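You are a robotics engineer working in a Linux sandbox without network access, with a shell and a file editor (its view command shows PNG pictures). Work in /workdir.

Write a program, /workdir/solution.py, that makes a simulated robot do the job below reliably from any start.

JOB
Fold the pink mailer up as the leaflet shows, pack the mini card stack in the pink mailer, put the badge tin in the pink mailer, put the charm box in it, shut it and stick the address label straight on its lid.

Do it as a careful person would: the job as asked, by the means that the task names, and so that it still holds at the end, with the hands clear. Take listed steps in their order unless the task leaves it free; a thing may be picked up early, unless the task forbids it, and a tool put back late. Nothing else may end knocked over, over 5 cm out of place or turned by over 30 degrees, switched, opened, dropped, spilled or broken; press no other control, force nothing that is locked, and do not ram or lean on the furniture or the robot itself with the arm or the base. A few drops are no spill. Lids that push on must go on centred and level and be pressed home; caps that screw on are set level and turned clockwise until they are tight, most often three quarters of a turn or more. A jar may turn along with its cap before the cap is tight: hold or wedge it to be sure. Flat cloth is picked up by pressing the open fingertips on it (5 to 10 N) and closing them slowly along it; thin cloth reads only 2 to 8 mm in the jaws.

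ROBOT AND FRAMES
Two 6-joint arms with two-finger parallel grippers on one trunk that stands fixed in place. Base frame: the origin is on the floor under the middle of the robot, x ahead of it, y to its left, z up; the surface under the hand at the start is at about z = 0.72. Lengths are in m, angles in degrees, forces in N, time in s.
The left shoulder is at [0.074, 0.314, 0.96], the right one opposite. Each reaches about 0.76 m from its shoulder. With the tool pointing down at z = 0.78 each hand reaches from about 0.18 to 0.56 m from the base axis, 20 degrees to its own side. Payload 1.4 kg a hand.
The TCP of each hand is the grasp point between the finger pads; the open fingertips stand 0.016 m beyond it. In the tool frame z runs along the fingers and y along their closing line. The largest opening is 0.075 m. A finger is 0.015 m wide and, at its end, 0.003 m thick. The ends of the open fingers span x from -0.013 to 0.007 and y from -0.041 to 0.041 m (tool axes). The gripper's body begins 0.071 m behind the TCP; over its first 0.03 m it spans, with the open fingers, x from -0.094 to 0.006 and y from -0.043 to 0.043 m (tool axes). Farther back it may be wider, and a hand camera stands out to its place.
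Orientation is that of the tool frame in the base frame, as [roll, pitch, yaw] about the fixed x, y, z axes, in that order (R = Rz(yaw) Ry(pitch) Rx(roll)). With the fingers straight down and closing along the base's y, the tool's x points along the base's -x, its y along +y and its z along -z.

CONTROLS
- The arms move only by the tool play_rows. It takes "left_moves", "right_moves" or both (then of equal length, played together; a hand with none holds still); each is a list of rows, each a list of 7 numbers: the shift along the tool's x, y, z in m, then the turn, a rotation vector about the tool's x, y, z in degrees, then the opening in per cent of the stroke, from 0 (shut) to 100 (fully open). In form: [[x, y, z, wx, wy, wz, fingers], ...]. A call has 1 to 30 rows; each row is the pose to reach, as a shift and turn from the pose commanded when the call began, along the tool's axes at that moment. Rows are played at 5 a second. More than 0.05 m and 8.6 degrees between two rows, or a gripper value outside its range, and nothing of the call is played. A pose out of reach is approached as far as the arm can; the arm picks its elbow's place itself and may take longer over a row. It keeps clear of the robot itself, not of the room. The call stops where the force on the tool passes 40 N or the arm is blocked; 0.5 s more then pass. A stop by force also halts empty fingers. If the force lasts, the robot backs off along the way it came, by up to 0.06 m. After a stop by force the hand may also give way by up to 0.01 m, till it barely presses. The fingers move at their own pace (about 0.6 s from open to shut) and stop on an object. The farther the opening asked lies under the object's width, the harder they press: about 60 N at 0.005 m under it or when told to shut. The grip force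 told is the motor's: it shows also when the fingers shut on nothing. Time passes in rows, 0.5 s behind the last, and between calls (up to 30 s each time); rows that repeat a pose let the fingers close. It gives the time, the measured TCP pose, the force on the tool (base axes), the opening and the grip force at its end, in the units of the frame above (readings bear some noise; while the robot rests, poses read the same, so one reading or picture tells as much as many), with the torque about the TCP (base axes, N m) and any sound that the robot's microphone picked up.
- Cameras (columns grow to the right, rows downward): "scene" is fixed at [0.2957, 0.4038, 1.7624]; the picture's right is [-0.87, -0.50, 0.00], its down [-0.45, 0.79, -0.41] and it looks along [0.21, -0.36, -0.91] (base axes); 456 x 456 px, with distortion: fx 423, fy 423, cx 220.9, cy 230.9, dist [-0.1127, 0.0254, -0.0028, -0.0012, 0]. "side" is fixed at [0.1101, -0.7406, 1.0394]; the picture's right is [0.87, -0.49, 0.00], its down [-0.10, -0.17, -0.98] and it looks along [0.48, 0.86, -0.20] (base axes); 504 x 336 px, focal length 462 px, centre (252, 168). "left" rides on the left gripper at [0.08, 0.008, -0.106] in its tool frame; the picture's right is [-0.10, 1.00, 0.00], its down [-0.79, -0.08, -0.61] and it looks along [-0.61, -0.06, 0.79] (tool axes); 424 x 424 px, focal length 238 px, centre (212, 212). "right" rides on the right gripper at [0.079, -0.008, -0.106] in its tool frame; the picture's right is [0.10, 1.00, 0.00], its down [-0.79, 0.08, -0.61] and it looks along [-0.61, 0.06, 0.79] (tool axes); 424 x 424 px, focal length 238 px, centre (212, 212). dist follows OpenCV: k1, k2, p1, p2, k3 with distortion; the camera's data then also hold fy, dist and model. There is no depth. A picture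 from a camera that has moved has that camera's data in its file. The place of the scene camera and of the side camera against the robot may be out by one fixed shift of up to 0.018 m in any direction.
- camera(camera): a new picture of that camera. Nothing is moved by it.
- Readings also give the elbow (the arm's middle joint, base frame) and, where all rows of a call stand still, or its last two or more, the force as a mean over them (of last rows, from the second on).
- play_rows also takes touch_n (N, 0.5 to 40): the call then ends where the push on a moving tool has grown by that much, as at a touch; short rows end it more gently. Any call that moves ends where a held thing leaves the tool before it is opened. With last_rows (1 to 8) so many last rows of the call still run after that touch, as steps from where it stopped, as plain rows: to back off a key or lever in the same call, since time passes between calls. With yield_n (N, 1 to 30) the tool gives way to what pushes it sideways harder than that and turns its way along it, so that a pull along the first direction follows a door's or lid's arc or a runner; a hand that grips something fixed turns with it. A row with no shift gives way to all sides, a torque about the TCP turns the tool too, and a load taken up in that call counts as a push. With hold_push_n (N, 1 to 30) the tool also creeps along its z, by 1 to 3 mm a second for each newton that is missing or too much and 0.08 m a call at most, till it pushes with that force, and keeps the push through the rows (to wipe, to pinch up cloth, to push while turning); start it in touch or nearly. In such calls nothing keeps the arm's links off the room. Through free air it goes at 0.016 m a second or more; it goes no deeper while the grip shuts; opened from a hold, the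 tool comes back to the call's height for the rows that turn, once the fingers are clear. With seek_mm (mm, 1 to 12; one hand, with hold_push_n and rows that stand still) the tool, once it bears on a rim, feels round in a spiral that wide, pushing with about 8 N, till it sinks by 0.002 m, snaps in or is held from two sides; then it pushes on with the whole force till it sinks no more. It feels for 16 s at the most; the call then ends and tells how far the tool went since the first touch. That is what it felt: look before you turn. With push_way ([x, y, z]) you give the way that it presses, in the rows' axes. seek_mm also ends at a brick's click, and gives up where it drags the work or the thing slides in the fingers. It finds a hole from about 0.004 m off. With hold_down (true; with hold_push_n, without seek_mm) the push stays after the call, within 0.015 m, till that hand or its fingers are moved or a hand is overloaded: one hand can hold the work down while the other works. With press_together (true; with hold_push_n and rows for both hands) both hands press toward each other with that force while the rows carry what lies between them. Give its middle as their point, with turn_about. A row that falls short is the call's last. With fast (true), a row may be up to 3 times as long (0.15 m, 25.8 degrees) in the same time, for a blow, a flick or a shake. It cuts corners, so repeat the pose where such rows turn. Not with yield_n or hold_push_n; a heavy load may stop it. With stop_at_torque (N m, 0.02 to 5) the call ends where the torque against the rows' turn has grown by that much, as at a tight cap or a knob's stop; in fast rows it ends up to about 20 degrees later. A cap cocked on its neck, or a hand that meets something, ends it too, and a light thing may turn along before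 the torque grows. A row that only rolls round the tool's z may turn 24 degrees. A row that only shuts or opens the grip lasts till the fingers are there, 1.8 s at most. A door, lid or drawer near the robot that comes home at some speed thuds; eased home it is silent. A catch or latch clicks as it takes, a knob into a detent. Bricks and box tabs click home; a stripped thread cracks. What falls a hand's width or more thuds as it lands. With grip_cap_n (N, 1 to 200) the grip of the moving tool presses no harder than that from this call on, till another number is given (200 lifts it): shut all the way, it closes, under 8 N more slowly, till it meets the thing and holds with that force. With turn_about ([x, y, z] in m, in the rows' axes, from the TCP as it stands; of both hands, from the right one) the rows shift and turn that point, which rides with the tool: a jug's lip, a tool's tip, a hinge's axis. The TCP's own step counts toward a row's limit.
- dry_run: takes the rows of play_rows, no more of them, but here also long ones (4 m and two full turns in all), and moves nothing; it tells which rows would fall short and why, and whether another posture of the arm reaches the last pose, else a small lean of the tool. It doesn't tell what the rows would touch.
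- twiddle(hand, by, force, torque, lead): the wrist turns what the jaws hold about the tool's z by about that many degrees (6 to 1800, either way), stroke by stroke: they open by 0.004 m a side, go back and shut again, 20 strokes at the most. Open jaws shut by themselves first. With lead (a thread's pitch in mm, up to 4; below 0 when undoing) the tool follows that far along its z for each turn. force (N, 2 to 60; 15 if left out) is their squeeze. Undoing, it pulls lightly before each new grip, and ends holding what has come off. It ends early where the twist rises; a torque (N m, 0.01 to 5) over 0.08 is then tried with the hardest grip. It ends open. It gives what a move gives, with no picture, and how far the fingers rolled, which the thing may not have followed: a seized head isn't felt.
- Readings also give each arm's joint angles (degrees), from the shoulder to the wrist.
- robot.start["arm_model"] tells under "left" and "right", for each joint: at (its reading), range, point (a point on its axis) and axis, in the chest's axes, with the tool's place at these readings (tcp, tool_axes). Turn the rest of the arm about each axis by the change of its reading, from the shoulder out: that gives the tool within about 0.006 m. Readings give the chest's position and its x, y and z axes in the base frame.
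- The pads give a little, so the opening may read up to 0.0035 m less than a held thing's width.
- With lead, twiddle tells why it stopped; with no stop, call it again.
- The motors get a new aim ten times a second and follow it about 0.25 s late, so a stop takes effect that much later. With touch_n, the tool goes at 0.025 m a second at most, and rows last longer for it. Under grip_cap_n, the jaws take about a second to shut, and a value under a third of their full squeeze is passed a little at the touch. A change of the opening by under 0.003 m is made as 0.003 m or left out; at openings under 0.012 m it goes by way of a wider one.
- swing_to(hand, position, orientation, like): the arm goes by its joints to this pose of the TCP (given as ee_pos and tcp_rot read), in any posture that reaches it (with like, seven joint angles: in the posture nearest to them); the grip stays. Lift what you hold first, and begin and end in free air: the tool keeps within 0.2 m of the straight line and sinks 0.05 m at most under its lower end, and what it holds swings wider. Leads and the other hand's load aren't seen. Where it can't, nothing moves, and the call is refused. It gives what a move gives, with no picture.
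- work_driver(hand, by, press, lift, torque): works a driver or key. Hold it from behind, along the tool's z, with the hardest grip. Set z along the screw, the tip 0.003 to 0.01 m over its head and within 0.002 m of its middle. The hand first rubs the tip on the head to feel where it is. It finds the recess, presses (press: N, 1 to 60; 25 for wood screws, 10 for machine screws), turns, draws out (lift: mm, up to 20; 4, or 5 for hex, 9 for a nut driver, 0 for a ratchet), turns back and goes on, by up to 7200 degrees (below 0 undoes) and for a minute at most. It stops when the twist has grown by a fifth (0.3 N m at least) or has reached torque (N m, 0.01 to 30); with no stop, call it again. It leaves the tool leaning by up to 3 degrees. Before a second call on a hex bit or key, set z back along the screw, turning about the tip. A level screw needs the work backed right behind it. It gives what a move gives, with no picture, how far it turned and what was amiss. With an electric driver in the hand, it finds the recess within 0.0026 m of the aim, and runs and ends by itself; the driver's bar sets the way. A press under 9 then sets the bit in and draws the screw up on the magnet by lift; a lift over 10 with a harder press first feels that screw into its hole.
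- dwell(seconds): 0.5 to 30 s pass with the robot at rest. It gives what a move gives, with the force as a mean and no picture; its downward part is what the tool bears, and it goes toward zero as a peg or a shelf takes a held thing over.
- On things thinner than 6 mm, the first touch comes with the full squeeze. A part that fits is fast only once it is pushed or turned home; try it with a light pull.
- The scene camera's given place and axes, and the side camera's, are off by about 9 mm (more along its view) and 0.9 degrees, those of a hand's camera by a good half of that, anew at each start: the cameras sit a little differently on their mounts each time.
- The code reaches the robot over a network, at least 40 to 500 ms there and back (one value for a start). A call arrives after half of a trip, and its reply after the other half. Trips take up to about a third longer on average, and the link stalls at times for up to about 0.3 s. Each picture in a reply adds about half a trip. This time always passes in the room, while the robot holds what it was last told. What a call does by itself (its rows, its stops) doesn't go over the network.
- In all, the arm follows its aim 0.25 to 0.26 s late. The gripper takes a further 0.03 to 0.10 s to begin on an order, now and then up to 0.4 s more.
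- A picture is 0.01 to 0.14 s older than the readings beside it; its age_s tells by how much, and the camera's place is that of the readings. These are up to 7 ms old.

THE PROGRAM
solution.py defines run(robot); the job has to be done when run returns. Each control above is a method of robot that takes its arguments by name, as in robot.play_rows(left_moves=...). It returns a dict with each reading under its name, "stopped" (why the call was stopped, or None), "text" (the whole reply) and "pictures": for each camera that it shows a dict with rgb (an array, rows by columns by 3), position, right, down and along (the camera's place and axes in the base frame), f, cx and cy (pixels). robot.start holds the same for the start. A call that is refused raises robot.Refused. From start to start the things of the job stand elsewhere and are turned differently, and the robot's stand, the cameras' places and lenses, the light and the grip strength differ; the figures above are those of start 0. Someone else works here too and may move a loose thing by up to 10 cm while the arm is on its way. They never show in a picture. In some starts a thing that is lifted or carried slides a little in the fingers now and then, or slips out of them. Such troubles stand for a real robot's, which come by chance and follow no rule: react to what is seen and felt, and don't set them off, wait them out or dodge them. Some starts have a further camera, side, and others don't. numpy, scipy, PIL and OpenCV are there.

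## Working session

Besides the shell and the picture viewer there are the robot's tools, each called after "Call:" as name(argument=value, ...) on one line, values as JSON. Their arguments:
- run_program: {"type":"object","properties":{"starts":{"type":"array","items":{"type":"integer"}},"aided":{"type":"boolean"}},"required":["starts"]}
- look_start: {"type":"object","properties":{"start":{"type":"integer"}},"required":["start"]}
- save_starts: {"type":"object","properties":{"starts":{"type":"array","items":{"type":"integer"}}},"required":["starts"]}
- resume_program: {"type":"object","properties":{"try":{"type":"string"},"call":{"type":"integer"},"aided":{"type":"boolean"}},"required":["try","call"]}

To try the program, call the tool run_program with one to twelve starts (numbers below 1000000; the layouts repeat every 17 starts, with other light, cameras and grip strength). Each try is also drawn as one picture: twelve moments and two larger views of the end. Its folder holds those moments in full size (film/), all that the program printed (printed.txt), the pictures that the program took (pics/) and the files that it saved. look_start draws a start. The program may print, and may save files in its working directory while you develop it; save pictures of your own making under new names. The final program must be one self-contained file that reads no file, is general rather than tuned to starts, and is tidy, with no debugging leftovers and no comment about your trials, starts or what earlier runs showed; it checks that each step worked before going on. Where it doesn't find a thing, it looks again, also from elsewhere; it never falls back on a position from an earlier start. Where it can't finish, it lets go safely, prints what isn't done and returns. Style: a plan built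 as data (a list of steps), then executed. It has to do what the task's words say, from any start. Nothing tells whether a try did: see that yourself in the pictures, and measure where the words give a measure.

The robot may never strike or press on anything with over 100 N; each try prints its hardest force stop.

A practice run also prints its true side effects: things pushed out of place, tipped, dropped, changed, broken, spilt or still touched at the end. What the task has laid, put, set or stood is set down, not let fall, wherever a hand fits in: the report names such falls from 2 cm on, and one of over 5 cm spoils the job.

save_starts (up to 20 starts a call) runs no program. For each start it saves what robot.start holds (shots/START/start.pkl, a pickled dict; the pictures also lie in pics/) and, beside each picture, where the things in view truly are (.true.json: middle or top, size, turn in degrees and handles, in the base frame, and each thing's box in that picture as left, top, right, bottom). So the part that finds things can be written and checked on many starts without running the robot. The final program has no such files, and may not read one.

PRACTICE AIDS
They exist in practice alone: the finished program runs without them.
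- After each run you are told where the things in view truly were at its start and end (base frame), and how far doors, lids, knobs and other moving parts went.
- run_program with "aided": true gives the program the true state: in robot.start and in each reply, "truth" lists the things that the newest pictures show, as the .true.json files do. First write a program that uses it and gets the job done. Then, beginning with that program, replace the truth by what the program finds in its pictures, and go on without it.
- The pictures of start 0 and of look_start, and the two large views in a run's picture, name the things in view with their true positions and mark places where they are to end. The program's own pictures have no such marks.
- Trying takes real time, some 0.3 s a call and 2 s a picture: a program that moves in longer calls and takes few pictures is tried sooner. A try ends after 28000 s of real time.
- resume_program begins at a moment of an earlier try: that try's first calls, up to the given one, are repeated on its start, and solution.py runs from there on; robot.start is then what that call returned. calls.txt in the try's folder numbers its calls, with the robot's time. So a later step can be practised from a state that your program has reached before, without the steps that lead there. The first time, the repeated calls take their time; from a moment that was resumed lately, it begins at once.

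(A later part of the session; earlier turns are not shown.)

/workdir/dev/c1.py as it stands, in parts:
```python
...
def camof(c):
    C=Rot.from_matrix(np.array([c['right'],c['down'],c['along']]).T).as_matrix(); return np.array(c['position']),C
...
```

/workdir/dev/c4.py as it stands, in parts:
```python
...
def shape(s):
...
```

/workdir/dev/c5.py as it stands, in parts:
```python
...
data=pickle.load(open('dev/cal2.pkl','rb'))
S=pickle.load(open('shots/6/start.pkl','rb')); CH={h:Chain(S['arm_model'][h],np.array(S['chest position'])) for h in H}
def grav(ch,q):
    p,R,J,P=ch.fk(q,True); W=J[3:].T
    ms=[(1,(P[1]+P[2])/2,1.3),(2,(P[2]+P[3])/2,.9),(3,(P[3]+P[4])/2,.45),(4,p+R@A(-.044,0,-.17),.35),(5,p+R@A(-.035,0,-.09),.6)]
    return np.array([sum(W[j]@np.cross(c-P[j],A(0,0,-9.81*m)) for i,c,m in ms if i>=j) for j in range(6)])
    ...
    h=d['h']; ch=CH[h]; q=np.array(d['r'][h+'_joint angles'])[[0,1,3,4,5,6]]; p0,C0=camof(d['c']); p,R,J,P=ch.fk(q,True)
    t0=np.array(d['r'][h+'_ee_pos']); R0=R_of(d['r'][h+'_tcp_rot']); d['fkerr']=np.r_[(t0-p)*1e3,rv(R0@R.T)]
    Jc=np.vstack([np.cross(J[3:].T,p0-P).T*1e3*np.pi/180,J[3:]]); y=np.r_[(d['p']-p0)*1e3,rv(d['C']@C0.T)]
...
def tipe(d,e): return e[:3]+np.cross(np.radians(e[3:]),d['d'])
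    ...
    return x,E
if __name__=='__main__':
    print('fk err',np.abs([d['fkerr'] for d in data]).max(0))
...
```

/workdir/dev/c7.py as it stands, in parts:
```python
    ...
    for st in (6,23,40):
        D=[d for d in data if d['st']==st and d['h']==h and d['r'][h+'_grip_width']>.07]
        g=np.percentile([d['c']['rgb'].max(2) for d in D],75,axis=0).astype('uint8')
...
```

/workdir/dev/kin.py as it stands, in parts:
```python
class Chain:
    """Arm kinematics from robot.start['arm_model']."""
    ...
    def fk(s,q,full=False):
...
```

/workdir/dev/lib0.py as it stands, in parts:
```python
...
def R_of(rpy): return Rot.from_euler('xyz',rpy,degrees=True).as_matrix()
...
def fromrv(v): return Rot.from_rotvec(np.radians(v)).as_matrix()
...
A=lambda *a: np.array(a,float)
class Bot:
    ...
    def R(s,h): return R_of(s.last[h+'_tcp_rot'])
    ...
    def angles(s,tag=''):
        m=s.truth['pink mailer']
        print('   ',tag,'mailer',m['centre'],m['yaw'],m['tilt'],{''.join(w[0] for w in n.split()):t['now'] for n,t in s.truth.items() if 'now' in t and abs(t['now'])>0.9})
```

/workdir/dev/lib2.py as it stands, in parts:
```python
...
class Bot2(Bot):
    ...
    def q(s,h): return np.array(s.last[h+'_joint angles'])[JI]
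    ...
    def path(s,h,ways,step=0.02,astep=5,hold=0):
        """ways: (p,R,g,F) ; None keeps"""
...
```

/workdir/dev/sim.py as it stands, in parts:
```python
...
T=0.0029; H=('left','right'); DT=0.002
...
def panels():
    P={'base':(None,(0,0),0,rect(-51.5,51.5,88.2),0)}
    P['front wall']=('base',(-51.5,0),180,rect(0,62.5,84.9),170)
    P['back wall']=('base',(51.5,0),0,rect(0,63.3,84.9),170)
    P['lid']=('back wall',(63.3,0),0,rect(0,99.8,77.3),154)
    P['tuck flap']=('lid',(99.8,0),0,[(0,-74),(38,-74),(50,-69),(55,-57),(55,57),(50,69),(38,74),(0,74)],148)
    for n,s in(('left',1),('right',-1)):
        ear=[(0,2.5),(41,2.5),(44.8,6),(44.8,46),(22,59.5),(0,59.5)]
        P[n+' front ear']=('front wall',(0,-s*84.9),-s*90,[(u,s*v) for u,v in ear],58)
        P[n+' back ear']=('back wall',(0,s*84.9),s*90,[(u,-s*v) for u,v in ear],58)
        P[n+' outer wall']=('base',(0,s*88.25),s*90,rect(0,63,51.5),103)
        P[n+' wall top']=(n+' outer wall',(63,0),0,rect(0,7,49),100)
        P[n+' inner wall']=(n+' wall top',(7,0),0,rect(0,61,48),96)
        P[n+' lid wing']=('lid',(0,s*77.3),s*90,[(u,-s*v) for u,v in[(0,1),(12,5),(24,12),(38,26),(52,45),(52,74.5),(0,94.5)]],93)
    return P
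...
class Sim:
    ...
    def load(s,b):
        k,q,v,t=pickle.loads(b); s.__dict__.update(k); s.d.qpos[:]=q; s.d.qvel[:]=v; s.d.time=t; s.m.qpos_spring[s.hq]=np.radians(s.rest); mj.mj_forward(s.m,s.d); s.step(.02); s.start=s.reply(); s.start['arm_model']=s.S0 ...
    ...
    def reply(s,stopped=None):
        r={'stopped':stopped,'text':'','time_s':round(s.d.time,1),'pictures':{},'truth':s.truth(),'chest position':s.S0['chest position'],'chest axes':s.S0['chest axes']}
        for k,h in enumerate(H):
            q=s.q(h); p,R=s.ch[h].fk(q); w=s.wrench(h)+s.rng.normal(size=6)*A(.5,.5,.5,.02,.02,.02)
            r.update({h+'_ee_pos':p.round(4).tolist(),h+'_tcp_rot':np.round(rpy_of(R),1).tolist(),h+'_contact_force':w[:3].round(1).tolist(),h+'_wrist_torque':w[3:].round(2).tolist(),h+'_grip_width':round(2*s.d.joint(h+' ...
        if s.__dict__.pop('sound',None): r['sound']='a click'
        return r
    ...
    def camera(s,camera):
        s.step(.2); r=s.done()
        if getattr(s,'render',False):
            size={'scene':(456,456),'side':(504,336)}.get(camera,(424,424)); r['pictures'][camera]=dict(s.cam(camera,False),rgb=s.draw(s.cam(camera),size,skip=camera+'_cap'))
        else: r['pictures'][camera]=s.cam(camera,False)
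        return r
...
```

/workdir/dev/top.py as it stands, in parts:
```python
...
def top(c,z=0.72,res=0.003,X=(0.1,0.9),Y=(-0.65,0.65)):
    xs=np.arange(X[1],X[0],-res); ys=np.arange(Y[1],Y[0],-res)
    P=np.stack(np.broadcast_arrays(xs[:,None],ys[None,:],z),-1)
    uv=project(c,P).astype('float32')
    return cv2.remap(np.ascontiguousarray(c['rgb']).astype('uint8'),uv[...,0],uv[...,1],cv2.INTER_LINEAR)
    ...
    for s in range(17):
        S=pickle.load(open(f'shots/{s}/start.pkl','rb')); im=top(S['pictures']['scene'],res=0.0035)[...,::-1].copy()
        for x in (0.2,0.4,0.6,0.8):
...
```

View /workdir/v/a.png

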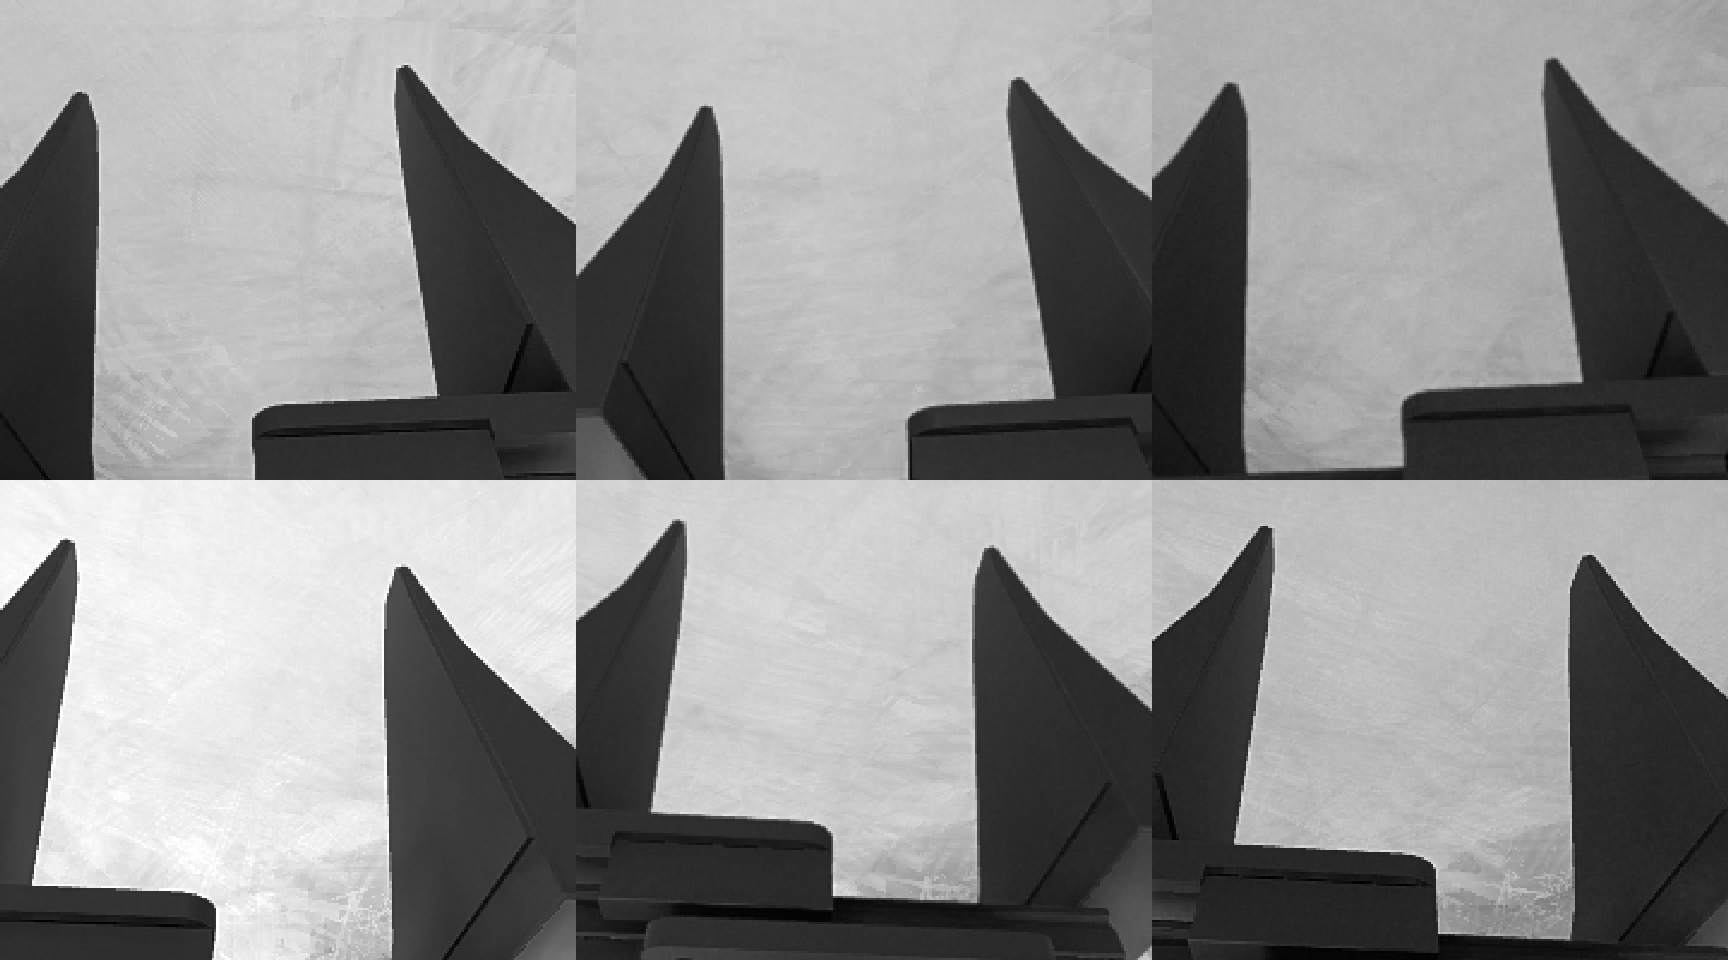

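```bash
cd /workdir; cat > dev/c8.py <<'E'
from c5 import *
def tips(imgs):
    g=np.percentile([i.max(2) for i in imgs],75,axis=0).astype('float32'); g=cv2.resize(g[150:240],None,fx=4,fy=4,interpolation=cv2.INTER_LINEAR); m=g<(np.percentile(g,2)+np.median(g))/2; out=[]
    for a,b in((400,850),(950,1350)):
        v,u=np.nonzero(m[:,a:b]); k=v<v.min()+5; out.append(((u[k].mean()+a+.5)/4,(v.min())/4+150))
    return np.array(out)
G={(h,a):[d for d in data if d['st']==a and d['h']==h] for h in H for a in(6,23,40)}; keys=list(G)
TP={k:tips([d['c']['rgb'] for d in D if d['r'][d['h']+'_grip_width']>.07]) for k,D in G.items()}
def base(d):
    p0=camof(d['c'])[0]-A(.06,.3 if d['h']=='left' else -.3,.92); return np.vstack([np.c_[np.eye(3),np.cross(np.eye(3),p0).T*1e3*np.pi/180],np.c_[np.zeros((3,3)),np.eye(3)]])
def res(x,show=False):
    fl,la,tp=x[:4],x[4:8],x[8:11]; o=[fl/A(.3,.3,2,2),la/LA,(tp-A(5,39,16))/A(5,1,5)]; T=[]
    for j,(h,a) in enumerate(keys):
        ar=x[11+12*H.index(h):][:12]; mt=x[35+6*j:][:6]; o+=[mt/A(6,6,6,.6,.6,.6)]
        if a==6: o.append(ar/A(2,2,2,2,2,2,10,10,10,1,1,1))
        for d in G[h,a]:
            dq=ar[:6].copy(); dq[1:5]+=fl*d['tau'][1:5]+la*np.tanh(d['tau'][1:5]/.1); e=d['y']-d['Jc']@dq-d['B']@ar[6:]-d['Jm']@mt; o.append(d['L']@e); T.append(tipe(d,e))
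        p0,C0=camof(d['c']); R0=R_of(d['r'][h+'_tcp_rot']); pc=R0.T@(p0-d['r'][h+'_ee_pos'])*1e3+mt[:3]; Cc=fromrv(mt[3:])@R0.T@C0
        v=(np.array([tp*A(1,-1,1),tp])-pc)@Cc; uv=v[:,:2]/v[:,2:]*d['c']['f']+212; o.append((uv-TP[h,a]).ravel()/.5)
        if show: print(h,a,mt.round(1),(uv-TP[h,a]).ravel().round(1),'nominal',(pc-mt[:3]).round(1),d['c']['f'])
    if show: print('flex',fl.round(3),'lash',la.round(2),'tip',tp.round(1),'\nL',x[11:23].round(1),'\nR',x[23:35].round(1),'med tip err',np.median(np.abs(T),0).round(2))
    return np.concatenate(o)
if __name__=='__main__':
    for d in data: d['B']=base(d)
    for LA in(.001,1):
        r=least_squares(res,np.r_[np.zeros(8),5,39,16,np.zeros(60)],loss='soft_l1',f_scale=2); res(r.x,True); print(r.cost)
E
python3 dev/c8.py
```

```text
left 6 [-0.6  1.   5.2 -0.   0.4 -0. ] [ 0.9  0.4 -0.   0.2] nominal [  79.8    7.3 -107.1] 238.4
left 23 [ 6.9 -9.9  3.5 -0.4  0.   0.5] [-0.  -0.1  0.4 -0.3] nominal [  79.3    8.1 -107. ] 238.4
left 40 [ 1.   0.5  4.8 -0.2 -0.7 -0.3] [ 0.3  0.3 -0.2  0. ] nominal [  79.5    7.9 -107.2] 238.4
right 6 [-4.5  2.   7.4 -0.1  0.8  0.1] [ 0.3  1.9 -0.5  1.9] nominal [  80.4   -7.3 -106. ] 238.4
right 23 [-1.9 -2.9 -1.8  0.  -0.2 -0. ] [-0.1 -1.1  1.  -0.6] nominal [  78.3   -8.1 -105.8] 238.4
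right 40 [-2.6 -5.9  3.7  0.3 -0.5 -0.1] [-0.4 -0.8  0.1 -0.6] nominal [  78.2   -8.2 -106.2] 238.4
flex [0.024 0.102 0.609 1.428] lash [0. 0. 0. 0.] tip [ 4.6 39.2 14.7] 
L [ 0.2  0.4  0.4  2.9 -0.2  1.8 18.4  2.8 -5.  -0.3 -1.  -0.1] 
R [-0.9  0.2  0.1  1.  -2.  -2.8  4.8  3.  -3.8  0.  -0.8 -0.2] med tip err [0.62 0.96 0.41]
752.9631403975184
left 6 [-0.4  1.1  5.1  0.   0.5 -0. ] [ 1.   0.3 -0.1  0.1] nominal [  79.8    7.3 -107.1] 238.4
left 23 [ 7.  -9.8  3.4 -0.4  0.   0.5] [ 0.  -0.1  0.3 -0.3] nominal [  79.3    8.1 -107. ] 238.4
left 40 [ 1.1  0.6  4.8 -0.1 -0.7 -0.3] [ 0.3  0.3 -0.3 -0. ] nominal [  79.5    7.9 -107.2] 238.4
right 6 [-4.5  2.   7.7 -0.1  0.8  0.1] [ 0.2  1.9 -0.4  2. ] nominal [  80.4   -7.3 -106. ] 238.4
right 23 [-1.8 -2.8 -1.6  0.1 -0.2 -0. ] [-0.2 -1.1  1.1 -0.6] nominal [  78.3   -8.1 -105.8] 238.4
right 40 [-2.5 -5.8  3.9  0.3 -0.5 -0.1] [-0.5 -0.7  0.2 -0.5] nominal [  78.2   -8.2 -106.2] 238.4
flex [0.025 0.076 0.464 0.229] lash [0.12 0.08 0.15 0.33] tip [ 4.7 39.2 14.8] 
L [ 0.2  0.3  0.3  2.9 -0.1  1.8 18.2  2.7 -5.  -0.3 -0.9 -0.1] 
R [-0.9  0.2  0.   0.9 -2.  -2.8  4.5  3.  -3.4  0.1 -0.8 -0.2] med tip err [0.68 0.91 0.34]
734.4710059631144
```

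```bash
cd /workdir
cat > dev/t8.py <<'E'
import sys; sys.path.insert(0,'dev')
from top import *
ims=[]; res=.0026
for s in (2,3,7,9,12,16,13,8,5,10,11,14):
    S=pickle.load(open(f'shots/{s}/start.pkl','rb')); im=top(S['pictures']['scene'],res=res,X=(0.0,0.9),Y=(-0.65,0.5))[...,::-1].copy()
    for x in np.arange(.1,.9,.1):
        for y in np.arange(-.6,.5,.1): cv2.drawMarker(im,(int((0.5-y)/res),int((0.9-x)/res)),(0,0,255) if abs(x-.4)+abs(y)<.01 else (0,255,0),0,9 if abs(x-.4)+abs(y)<.01 else 3)
    cv2.putText(im,str(s)+' cam '+str(np.round(S['pictures']['scene']['position'],2)),(5,20),0,0.5,(0,255,255),1); ims.append(im)
cv2.imwrite('v/a.png',np.vstack([np.hstack(ims[i:i+4]) for i in range(0,12,4)]))
E
python3 dev/t8.py
```

```text
(no output)
```

View /workdir/v/a.png

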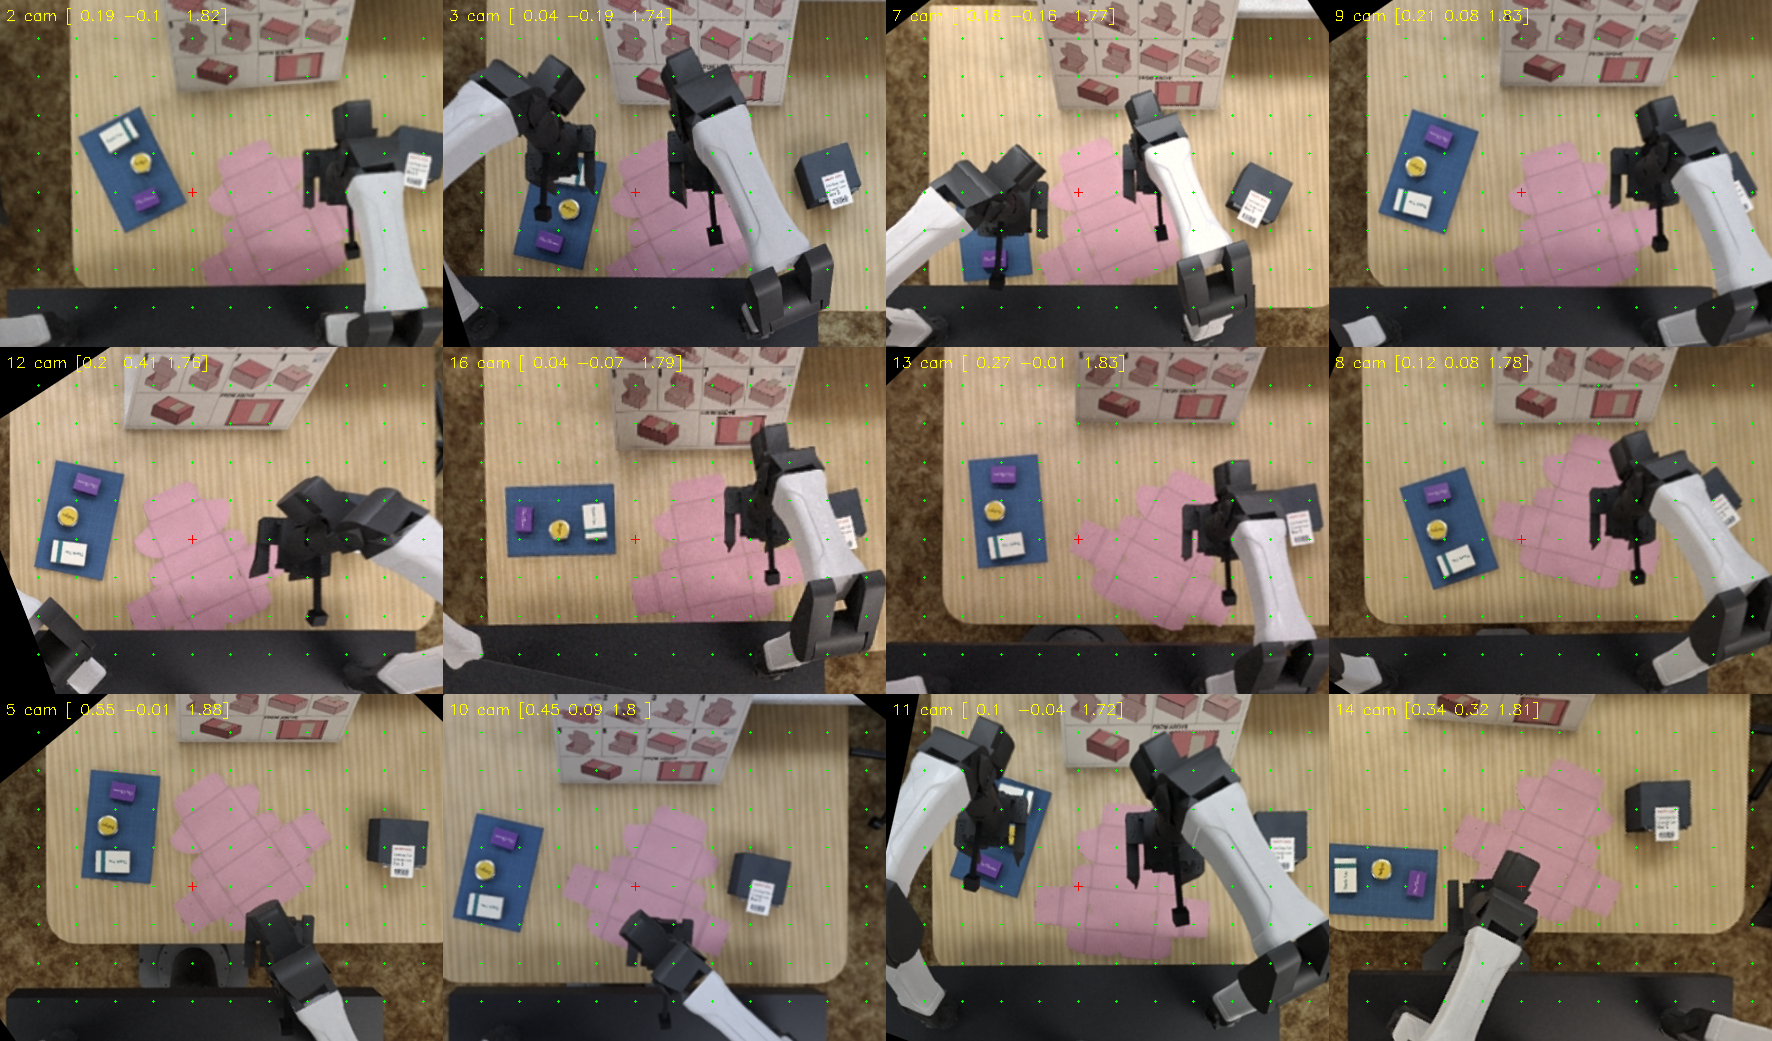

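```bash
cd /workdir; python3 - <<'E'
import sys; sys.path.insert(0,'dev')
from sim import *
for s in (0,6):
  S=pickle.load(open(f'shots/{s}/start.pkl','rb'))
  for h in H:
    ch=Chain(S['arm_model'][h],np.array(S['chest position'])); q=A(0,0,90,0,90,0); p,R,J,P=ch.fk(q,True)
    print(s,h,'tcp',p,'\nR',R.round(3).tolist(),'\nP',P.round(4).tolist(),'\nW',J[3:].T.round(3).tolist(),ch.lim.tolist())
print([ (pickle.load(open(f'shots/{s}/start.pkl','rb'))['chest position']) for s in range(17)])
print(S.keys())
E
cat runs/023_start6/calls.txt | head -5; python3 - <<'E'
import pickle
l=pickle.load(open('/workdir/runs/023_start6/log.pkl','rb'))
for n,k,r,c in l:
    if n=='play_rows': print({a:(b if a not in('truth','pictures') else len(b)) for a,b in r.items()}); break
E
```

```text
0 left tcp [0.5654 0.2999 1.24  ] 
R [[0.0, 0.0, 1.0], [-0.0, 1.0, -0.0], [-1.0, -0.0, 0.0]] 
P [[0.06, 0.2999, 0.9191], [0.0799, 0.2999, 0.96], [0.0799, 0.2999, 1.224], [0.325, 0.2999, 1.2841], [0.399, 0.2999, 1.3236], [0.4343, 0.2999, 1.2841]] 
W [[0.0, 0.0, -1.0], [-0.0, 1.0, 0.0], [-0.0, 1.0, -0.0], [-0.0, 1.0, -0.0], [0.0, 0.0, 1.0], [-1.0, -0.0, -0.0]] [[-148.0, 173.0], [-88.0, 118.0], [2.0, 175.0], [-88.0, 88.0], [2.0, 178.0], [-118.0, 118.0]]
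0 right tcp [ 0.5653 -0.3002  1.2401] 
R [[0.0, 0.0, 1.0], [0.0, 1.0, -0.0], [-1.0, 0.0, 0.0]] 
P [[0.06, -0.3001, 0.9191], [0.0799, -0.3001, 0.96], [0.08, -0.3001, 1.2241], [0.325, -0.3001, 1.284], [0.399, -0.3002, 1.3236], [0.4343, -0.3001, 1.2841]] 
W [[0.0, 0.0, 1.0], [0.0, 1.0, 0.0], [0.0, 1.0, 0.0], [0.0, 1.0, 0.0], [-0.0, 0.0, -1.0], [1.0, -0.0, 0.0]] [[-148.0, 173.0], [-88.0, 118.0], [2.0, 175.0], [-88.0, 88.0], [2.0, 178.0], [-118.0, 118.0]]
6 left tcp [0.5653 0.2999 1.24  ] 
R [[-0.0, -0.0, 1.0], [0.0, 1.0, 0.0], [-1.0, 0.0, -0.0]] 
P [[0.0599, 0.2999, 0.9191], [0.0799, 0.2999, 0.96], [0.0799, 0.2999, 1.224], [0.325, 0.2999, 1.284], [0.3989, 0.2999, 1.3235], [0.4343, 0.2999, 1.284]] 
W [[0.0, 0.0, -1.0], [-0.0, 1.0, 0.0], [-0.0, 1.0, 0.0], [-0.0, 1.0, 0.0], [-0.0, -0.0, 1.0], [-1.0, -0.0, 0.0]] [[-148.0, 173.0], [-88.0, 118.0], [2.0, 175.0], [-88.0, 88.0], [2.0, 178.0], [-118.0, 118.0]]
6 right tcp [ 0.5651 -0.3001  1.24  ] 
R [[-0.0, -0.0, 1.0], [-0.0, 1.0, 0.0], [-1.0, -0.0, -0.0]] 
P [[0.0599, -0.3001, 0.9191], [0.0799, -0.3, 0.96], [0.0799, -0.3001, 1.224], [0.3249, -0.3001, 1.284], [0.3988, -0.3001, 1.3235], [0.4342, -0.3001, 1.284]] 
W [[0.0, 0.0, 1.0], [-0.0, 1.0, 0.0], [-0.0, 1.0, -0.0], [-0.0, 1.0, 0.0], [-0.0, -0.0, -1.0], [1.0, 0.0, -0.0]] [[-148.0, 173.0], [-88.0, 118.0], [2.0, 175.0], [-88.0, 88.0], [2.0, 178.0], [-118.0, 118.0]]
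[[0.0, -0.0001, 0.96], [0.0, 0.0, 0.9602], [-0.0001, -0.0001, 0.9599], [0.0001, -0.0001, 0.9599], [-0.0, 0.0002, 0.96], [-0.0001, -0.0, 0.96], [-0.0001, -0.0001, 0.96], [-0.0, -0.0, 0.9601], [-0.0001, -0.0, 0.96], [0.0001, -0.0, 0.9599], [0.0001, -0.0001, 0.96], [-0.0001, -0.0001, 0.9602], [-0.0002, 0.0, 0.96], [0.0001, -0.0001, 0.9599], [0.0, -0.0001, 0.96], [0.0001, 0.0001, 0.9601], [-0.0001, 0.0, 0.9598]]
dict_keys(['stopped', 'text', 'time_s', 'left_ee_pos', 'left_tcp_rot', 'left_contact_force', 'left_wrist_torque', 'left_grip_width', 'left_finger_force', 'left_joint angles', 'left_elbow', 'right_ee_pos', 'right_tcp_rot', 'right_contact_force', 'right_wrist_torque', 'right_grip_width', 'right_finger_force', 'right_joint angles', 'right_elbow', 'chest position', 'chest axes', 'pictures', 'arm_model'])
1 1.2 s swing_to
2 3.0 s swing_to
3 3.3 s camera
4 5.1 s swing_to
5 5.5 s camera
{'stopped': None, 'time_s': 38.8, 'left_ee_pos': [0.3189, 0.3996, 0.9463], 'left_tcp_rot': [180.0, -0.7, 179.9], 'left_contact_force': [-0.8, -0.1, -0.9], 'left_mean force': [0.12, -0.38, -0.85], 'left_wrist_torque': [0.02, 0.01, 0.02], 'left_grip_width': 0.0, 'left_finger_force': 43.3, 'left_joint angles': [-18.0, 11.2, 0.0, 100.0, 69.4, 90.2, -18.2], 'left_elbow': [0.1279, 0.3221, 1.219], 'right_ee_pos': [0.3194, -0.4003, 0.9485], 'right_tcp_rot': [-179.7, -0.6, 179.9], 'right_contact_force': [1.1, 0.2, -0.1], 'right_mean force': [1.4, -0.18, 0.18], 'right_wrist_torque': [-0.01, 0.04, -0.06], 'right_grip_width': 0.075, 'right_finger_force': 0.1, 'right_joint angles': [-18.1, 11.2, 0.0, 99.5, 69.8, 90.4, -18.0], 'right_elbow': [0.1282, -0.3221, 1.2191], "left joints allow a turn about the tool's z of": [100.0, -140.0], 'chest position': [-0.0001, -0.0001, 0.96], 'chest axes': [[1.0, 0.0, 0.0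], [0.0, 1.0, 0.0], [0.0, 0.0, 1.0]], 'truth': 16, 'pictures': 0}
```

```bash
mkdir -p /workdir/src; cd /workdir; cat > src/a_geom.py <<'E'
"""Fold the pink mailer, pack it, shut it and label it.

Lengths are in millimetres, angles in degrees, forces in newtons; poses are 4 x 4 matrices.
The mailer's own frame has x toward the lid, y to the left and z up from the table.
"""
from collections import namedtuple

import cv2
import numpy as np
from scipy.ndimage import map_coordinates
from scipy.spatial.transform import Rotation

TABLE = 720.0
CARD = 3.0
LEFT, RIGHT = 1, -1
FRONT, BACK = -1, 1
SIDE = {LEFT: "left", RIGHT: "right"}
END = {FRONT: "front", BACK: "back"}


class Trouble(Exception):
    """A step could not be carried out or did not have its effect."""


# ---------------------------------------------------------------- geometry

def vec(*values):
    return np.array(values, float)


def sin(angle):
    return np.sin(np.radians(angle))


def cos(angle):
    return np.cos(np.radians(angle))


def atan(y, x):
    return np.degrees(np.arctan2(y, x))


def wrap(angle, period=360):
    return (angle + period / 2) % period - period / 2


def unit(v):
    return v / np.linalg.norm(v, axis=-1, keepdims=True)


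def turn(axis, angle):
    """Rotation(s) about the x (0), y (1) or z (2) axis."""
    i, j = (axis + 1) % 3, (axis + 2) % 3
    pose = np.tile(np.eye(4), np.shape(angle) + (1, 1))
    pose[..., i, i] = pose[..., j, j] = cos(angle)
    pose[..., j, i] = sin(angle)
    pose[..., i, j] = -sin(angle)
    return pose


def shift(x=0.0, y=0.0, z=0.0):
    pose = np.tile(np.eye(4), np.broadcast(x, y, z).shape + (1, 1))
    pose[..., 0, 3], pose[..., 1, 3], pose[..., 2, 3] = x, y, z
    return pose


def pose_of(six):
    """Pose from a shift and a rotation vector."""
    pose = shift(*six[:3])
    pose[:3, :3] = Rotation.from_rotvec(six[3:], degrees=True).as_matrix()
    return pose


def six_of(pose):
    return np.r_[pose[:3, 3], Rotation.from_matrix(pose[:3, :3]).as_rotvec(degrees=True)]


def apply(pose, points):
    return np.asarray(points, float) @ np.swapaxes(pose[..., :3, :3], -1, -2) + (
        pose[..., None, :3, 3] if np.ndim(points) > 1 else pose[..., :3, 3])


def about(point, rotation):
    return shift(*point) @ rotation @ shift(*-np.asarray(point, float))


def flat_pose(x, y, heading, z=TABLE):
    return shift(x, y, z) @ turn(2, heading)


def heading_of(pose):
    return atan(pose[1, 0], pose[0, 0])


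def attitude(fin, toward=0.0, lean=0.0):
    """Fingers down with the gripper's body toward `fin`, then tipped by `lean` toward `toward`."""
    return turn(2, toward) @ turn(1, -np.asarray(lean)) @ turn(2, np.subtract(fin, toward)) @ turn(1, 180)


def grid(*ranges):
    """All combinations of the given values, one array for each range."""
    return [a.ravel() for a in np.meshgrid(*[np.asarray(r, float) for r in ranges], indexing="ij")]


inv = np.linalg.inv


# ---------------------------------------------------------------- the mailer

Panel = namedtuple("Panel", "parent hinge outline")
HALF_DEPTH, WALL_HEIGHT, LID_DEPTH = 51.5, 63.3, 99.8
EAR_HINGE, OUTER_HINGE, WING_HINGE = 84.9, 88.25, 77.3
CHAIN_END = 218.6


def mailer_panels():
    """Each panel's hinge on its parent, and its outline (out from the hinge, along the hinge)."""
    def strip(length, near, far=None):
        return [(0, -near), (length, -(far or near)), (length, far or near), (0, near)]

    def mirrored(outline, sign):
        return [(u, sign * v) for u, v in outline][::sign]

    ear = [(0, 3.3), (43, 3.3), (47, 7), (47, 44.8), (21.2, 59.7), (0, 59.7)]
    wing = [(0, 0.8), (12, 5.4), (24, 11.2), (38, 23.6), (53.4, 43.6), (53.4, 73.3), (0, 92.5)]
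    tuck = [(0, -72.5), (38.5, -72.5), (50.5, -67.5), (55.5, -55.5), (55.5, 55.5), (50.5, 67.5), (38.5, 72.5), (0, 72.5)]
    table = [
        ("base", None, (0, 0, 0), [(u - HALF_DEPTH, v) for u, v in strip(2 * HALF_DEPTH, OUTER_HINGE)]),
        ("front wall", "base", (-HALF_DEPTH, 0, 180), strip(62.5, EAR_HINGE)),
        ("back wall", "base", (HALF_DEPTH, 0, 0), strip(WALL_HEIGHT, EAR_HINGE)),
        ("lid", "back wall", (WALL_HEIGHT, 0, 0), strip(LID_DEPTH, WING_HINGE)),
        ("tuck flap", "lid", (LID_DEPTH, 0, 0), tuck)]
    for s, side in SIDE.items():
        table += [(f"{side} {end} ear", f"{end} wall", (0, e * s * EAR_HINGE, e * s * 90), mirrored(ear, -e * s))
                  for e, end in END.items()]
        table += [
            (f"{side} outer wall", "base", (0, s * OUTER_HINGE, s * 90), strip(63, 53)),
            (f"{side} wall top", f"{side} outer wall", (63, 0, 0), strip(7, 49)),
            (f"{side} inner wall", f"{side} wall top", (7, 0, 0), strip(60.4, 49, 46)),
            (f"{side} lid wing", "lid", (0, s * WING_HINGE, s * 90), mirrored(wing, -s))]
    return {name: Panel(parent, flat_pose(*hinge, z=0 if parent else CARD / 2), np.array(outline, float))
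            for name, parent, hinge, outline in table}


PANELS = mailer_panels()


class Mailer:
    """Where the mailer stands and how far each of its hinges is folded."""

    def __init__(self, pose, angles=None):
        self.pose = pose
        self.angles = {**dict.fromkeys(PANELS, 0.0), **(angles or {})}

    def folded(self, angles, pose=None):
        return Mailer(self.pose if pose is None else pose, {**self.angles, **angles})

    def frames(self):
        frames = {None: self.pose}
        for name, panel in PANELS.items():
            frames[name] = frames[panel.parent] @ panel.hinge @ turn(1, -self.angles[name])
        del frames[None]
        return frames

    def point(self, panel, out, along, above=0.0):
        """A point given on a panel; `above` counts from the card's middle toward its inner face."""
        return apply(self.frames()[panel], vec(out, along, above))

    def distance(self, points, without=()):
        nearest = np.full(points.shape[:-1], np.inf)
        for name, frame in self.frames().items():
            if name not in without:
                outline = PANELS[name].outline
                normals = unit(np.roll(outline, -1, 0) - outline)[:, ::-1] * (1, -1)
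                local = (points - frame[:3, 3]) @ frame[:3, :3]
                beside = (local[..., :2] @ normals.T - (normals * outline).sum(1)).max(-1)
                nearest = np.minimum(nearest, np.hypot(np.maximum(beside, 0), local[..., 2]))
        return nearest - CARD / 2


class Block:
    """An upright box that the arms have to keep clear of."""

    def __init__(self, pose, size):
        self.pose, self.size = pose, np.asarray(size, float)

    def distance(self, points):
        beyond = np.abs((points - self.pose[:3, 3]) @ self.pose[:3, :3]) - self.size / 2
        return np.linalg.norm(np.maximum(beyond, 0), axis=-1) + np.minimum(beyond.max(-1), 0)
E
cat > src/b_arm.py <<'E'
# ---------------------------------------------------------------- the arms

JOINTS = [0, 1, 3, 4, 5, 6]
JOINT_RANGE = np.array([[-148, -88, 2, -88, 2, -118], [173, 118, 175, 88, 178, 118]], float)
JOINT_STIFFNESS = vec(80, 80, 80, 20, 20, 20) * 1000 * np.pi / 180
JOINT_FRICTION = vec(0.27, 0.68, 0.42, 0.4, 0.5, 0.4)
JOINT_SAG = vec(0, 0.025, 0.076, 0.464, 0.229, 0) / 1000
JOINT_PLAY = vec(0, 0.12, 0.08, 0.15, 0.33, 0)
UPPER_ARM, FOREARM, WRIST, TOOL = vec(0, 0, 264), vec(245, 0, 60), vec(74, 0, 0), vec(44, 0, 166.4)
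OPEN = 75.0
FINGERTIP = vec(1, 0, 16)
BEAM = Block(shift(55, 0, 850), (220, 800, 50))

Way = namedtuple("Way", "pose grip force", defaults=(None, (0, 0, 0)))


def gripper_balls(opening, side):
    """Centres and radii of balls that fill the gripper; the first FINGER_BALLS are the ends of the fingers."""
    finger = [(1, 13, 2), (2, 4, 3), (-10, 0, 2), (2, -5, 4.5), (-18, -13, 2.5), (1, -14, 5.5),
              (0, -25, 7), (-28, -25, 3), (-14, -25, 5), (-2, -38, 9), (-25, -40, 7), (-52, -37, 3),
              (-3, -49, 10), (-50, -49, 6), (-80, -46, 3), (-90, -53, 4)]
    balls = [(x, s * (opening / 2 + r), z, r) for x, z, r in finger for s in (1, -1)]
    balls += [(x, y, -69, 15) for x in (-7, -32, -56, -81) for y in (-30, 0, 30)]
    balls += [(-44, 0, -110, 31), (-44, 0, -140, 31), (10, 8 * side, -122, 8), (35, 8 * side, -118, 8),
              (60, 8 * side, -114, 8), (85, 8 * side, -111, 18)]
    balls = np.array(balls, float)
    return balls[:, :3], balls[:, 3]


FINGER_BALLS = 18


class Arm:
    """One arm: its kinematics as read and as calibrated, and what it was last told."""

    def __init__(self, side, start):
        self.side, self.name = side, SIDE[side]
        self.foot = shift(*1000 * np.add(start["chest position"], start["arm_model"][self.name]["point"][0]))
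        self.foot[2, 3] = 1000 * start["chest position"][2]
        self.signs = vec(-side, 1, 1, 1, side, -side)
        self.errors = np.zeros(18)      # joint offsets, the foot's pose, the camera's pose on the tool
        self.read(start)
        self.command, self.aim = self.reading, self.joints
        self.grip, self.force, self.drift = min(OPEN, self.width), np.zeros(3), np.zeros(6)

    def read(self, reply):
        self.reading = shift(*1000 * np.array(reply[self.name + "_ee_pos"]))
        self.reading[:3, :3] = Rotation.from_euler("xyz", reply[self.name + "_tcp_rot"], degrees=True).as_matrix()
        self.joints = self.inverse(self.reading)[0]
        self.width = 1000 * reply[self.name + "_grip_width"]
        self.load = np.array(reply[self.name + "_contact_force"])

    def links(self, joints):
        """Frames of the six links and of the tool, as the motors reckon them."""
        a = np.moveaxis((joints - vec(0, 0, 90, 0, 90, 0)) * self.signs, -1, 0)
        frames = [self.foot @ turn(2, a[0])]
        for offset, axis, angle in zip((vec(20, 0, 0), UPPER_ARM, FOREARM, WRIST, np.zeros(3)), (1, 1, 1, 2, 0), a[1:]):
            frames.append(frames[-1] @ shift(*offset) @ turn(axis, angle))
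        return frames + [frames[-1] @ turn(1, 90) @ shift(*TOOL)]

    def inverse(self, pose):
        """Joint angles for tool poses as the motors reckon them, and how far these stay inside the arm's range."""
        wrist = inv(self.foot) @ pose @ shift(*-TOOL) @ turn(1, -90)
        swing = atan(wrist[..., 1, 3], wrist[..., 0, 3])
        m = turn(2, -swing) @ wrist
        pitch = atan(-m[..., 2, 0], m[..., 0, 0])
        pitch = np.where(pitch < -120, pitch + 360, pitch)
        out, up = m[..., 0, 3] - 20 - WRIST[0] * cos(pitch), m[..., 2, 3] + WRIST[0] * sin(pitch)
        upper, fore, span = UPPER_ARM[2], np.linalg.norm(FOREARM), np.hypot(out, up)
        bend = np.degrees(np.arccos(np.clip((span ** 2 - upper ** 2 - fore ** 2) / (2 * upper * fore), -1, 1)))
        shoulder = atan(out, up) - atan(fore * sin(bend), upper + fore * cos(bend))
        elbow = bend - atan(FOREARM[0], FOREARM[2])
        joints = np.stack([swing, shoulder, elbow, pitch - shoulder - elbow,
                           np.degrees(np.arcsin(np.clip(m[..., 1, 0], -1, 1))), atan(-m[..., 1, 2], m[..., 1, 1])], -1)
        joints = joints * self.signs + vec(0, 0, 90, 0, 90, 0)
        room = np.minimum(joints - JOINT_RANGE[0], JOINT_RANGE[1] - joints)
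        room[..., 4] -= 12
        return joints, np.minimum(room.min(-1), np.minimum(bend - 18, (upper + fore - span) / 2))

    def torques(self, frames, point, force, first=6):
        """Joint torques of a force at a point that the joints before `first` carry."""
        arms = np.stack([f[..., :3, 3] for f in frames[:6]], -2)
        axes = np.stack([f[..., :3, axis] for f, axis in zip(frames, (2, 1, 1, 1, 2, 0))], -2)
        moments = np.cross(point[..., None, :] - arms, force)
        return (axes * moments).sum(-1) * self.signs * (np.arange(6) < first)

    def sag(self, joints):
        """How far the links hang off their motors under their own weight."""
        f = self.links(joints)
        masses = [(1, UPPER_ARM / 2, 1.3), (2, FOREARM / 2, 0.9), (3, WRIST / 2, 0.45),
                  (6, vec(-44, 0, -170), 0.35), (6, vec(-35, 0, -90), 0.6)]
        weight = sum(self.torques(f, apply(f[i], at), vec(0, 0, -9.81 * kg), min(i + 1, 6)) for i, at, kg in masses)
        return JOINT_SAG * weight + JOINT_PLAY * np.tanh(weight / 100)

    def mounting(self, errors=None):
        return self.foot @ pose_of((self.errors if errors is None else errors)[6:12]) @ inv(self.foot)

    def true_links(self, joints):
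        return [self.mounting() @ f for f in self.links(joints + self.errors[:6] + self.sag(joints))]

    def solve(self, pose):
        """Motor angles that truly bring the tool to these poses, and their room to the limits."""
        joints, room = self.inverse(inv(self.mounting()) @ pose)
        joints = joints - self.errors[:6] - self.sag(joints)
        return joints, np.minimum(room, np.minimum(joints - JOINT_RANGE[0], JOINT_RANGE[1] - joints).min(-1))

    @property
    def pose(self):
        return self.true_links(self.joints)[-1]

    @property
    def target(self):
        return self.true_links(self.aim)[-1]

    def balls(self, joints, opening):
        f = self.true_links(joints)
        centres, radii = gripper_balls(opening, self.side)
        parts = [(f[6], centres, radii),
                 (f[4], [(0, 0, 0), (0, 0, 34)], [31, 31]),
                 (f[3], [(0, -10, 0), (0, 10, 0), (37, 0, 30)], [34, 34, 25]),
                 (f[2], np.linspace((0, 0, 20), FOREARM, 7)[:-1], [42] + [34] * 5)]
        return np.concatenate([apply(p, c) for p, c, _ in parts], -2), np.concatenate([r for _, _, r in parts])

    def compensated(self, joints, force):
        """The command that makes the soft joints reach these angles and push with this force."""
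        self.drift = np.clip(self.drift + (joints - self.aim) / 0.15, -1, 1)
        self.aim, self.force = joints, np.asarray(force, float)
        frames = self.links(joints)
        lead = JOINT_FRICTION * self.drift + self.torques(frames, apply(frames[6], FINGERTIP), self.force) / JOINT_STIFFNESS
        return self.links(np.clip(joints + lead, JOINT_RANGE[0] + 0.5, JOINT_RANGE[1] - 0.5))[-1]
E
cat > dev/t9.py <<'E'
import pickle,time
exec(open('src/a_geom.py').read()); exec(open('src/b_arm.py').read())
np.set_printoptions(precision=2,suppress=True,linewidth=200)
S=pickle.load(open('shots/6/start.pkl','rb')); data=pickle.load(open('dev/cal2.pkl','rb'))
for s in SIDE:
    a=Arm(s,S); print(a.foot[:3,3]); E=[]
    for d in data[:36]:
        a.read(d['r']); E.append(a.joints-np.array(d['r'][a.name+'_joint angles'])[JOINTS]); assert np.abs(a.links(a.joints)[-1]-a.reading).max()<1e-6
    print(np.mean(E,0),np.std(E,0))
    print(a.sag(vec(34,38,96,46,90,34)))
    t=time.time(); P=shift(400,0,760)@attitude(*grid(range(-180,180,15),range(-180,180,20),range(0,70,10))); q,room=a.solve(P); print(time.time()-t,len(q),(room>3).sum()); k=room>3
    print(np.abs(a.true_links(q[k])[-1]-P[k])[:,:3,3].max()); t=time.time(); c,r=a.balls(q[k],0); d=Mailer(flat_pose(400,0,0)).distance(c); print(time.time()-t,c.shape)
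E
python3 dev/t9.py
```

```text
[ 59.9 299.9 960. ]
[-0.02  0.04 -0.06  0.06 -0.02 -0.03] [0.04 0.06 0.06 0.06 0.04 0.04]
[ 0.    0.34  0.38 -0.08  0.1  -0.  ]
0.015880346298217773 3024 1392
0.13314526805947935
0.15027999877929688 (1392, 61, 3)
[  59.9 -300.1  960. ]
[ 0.02  0.03 -0.07  0.03  0.    0.01] [0.04 0.04 0.07 0.05 0.04 0.04]
[ 0.    0.34  0.38 -0.08  0.1  -0.  ]
0.010293960571289062 3024 1392
0.13311841138801128
0.13010597229003906 (1392, 61, 3)
```

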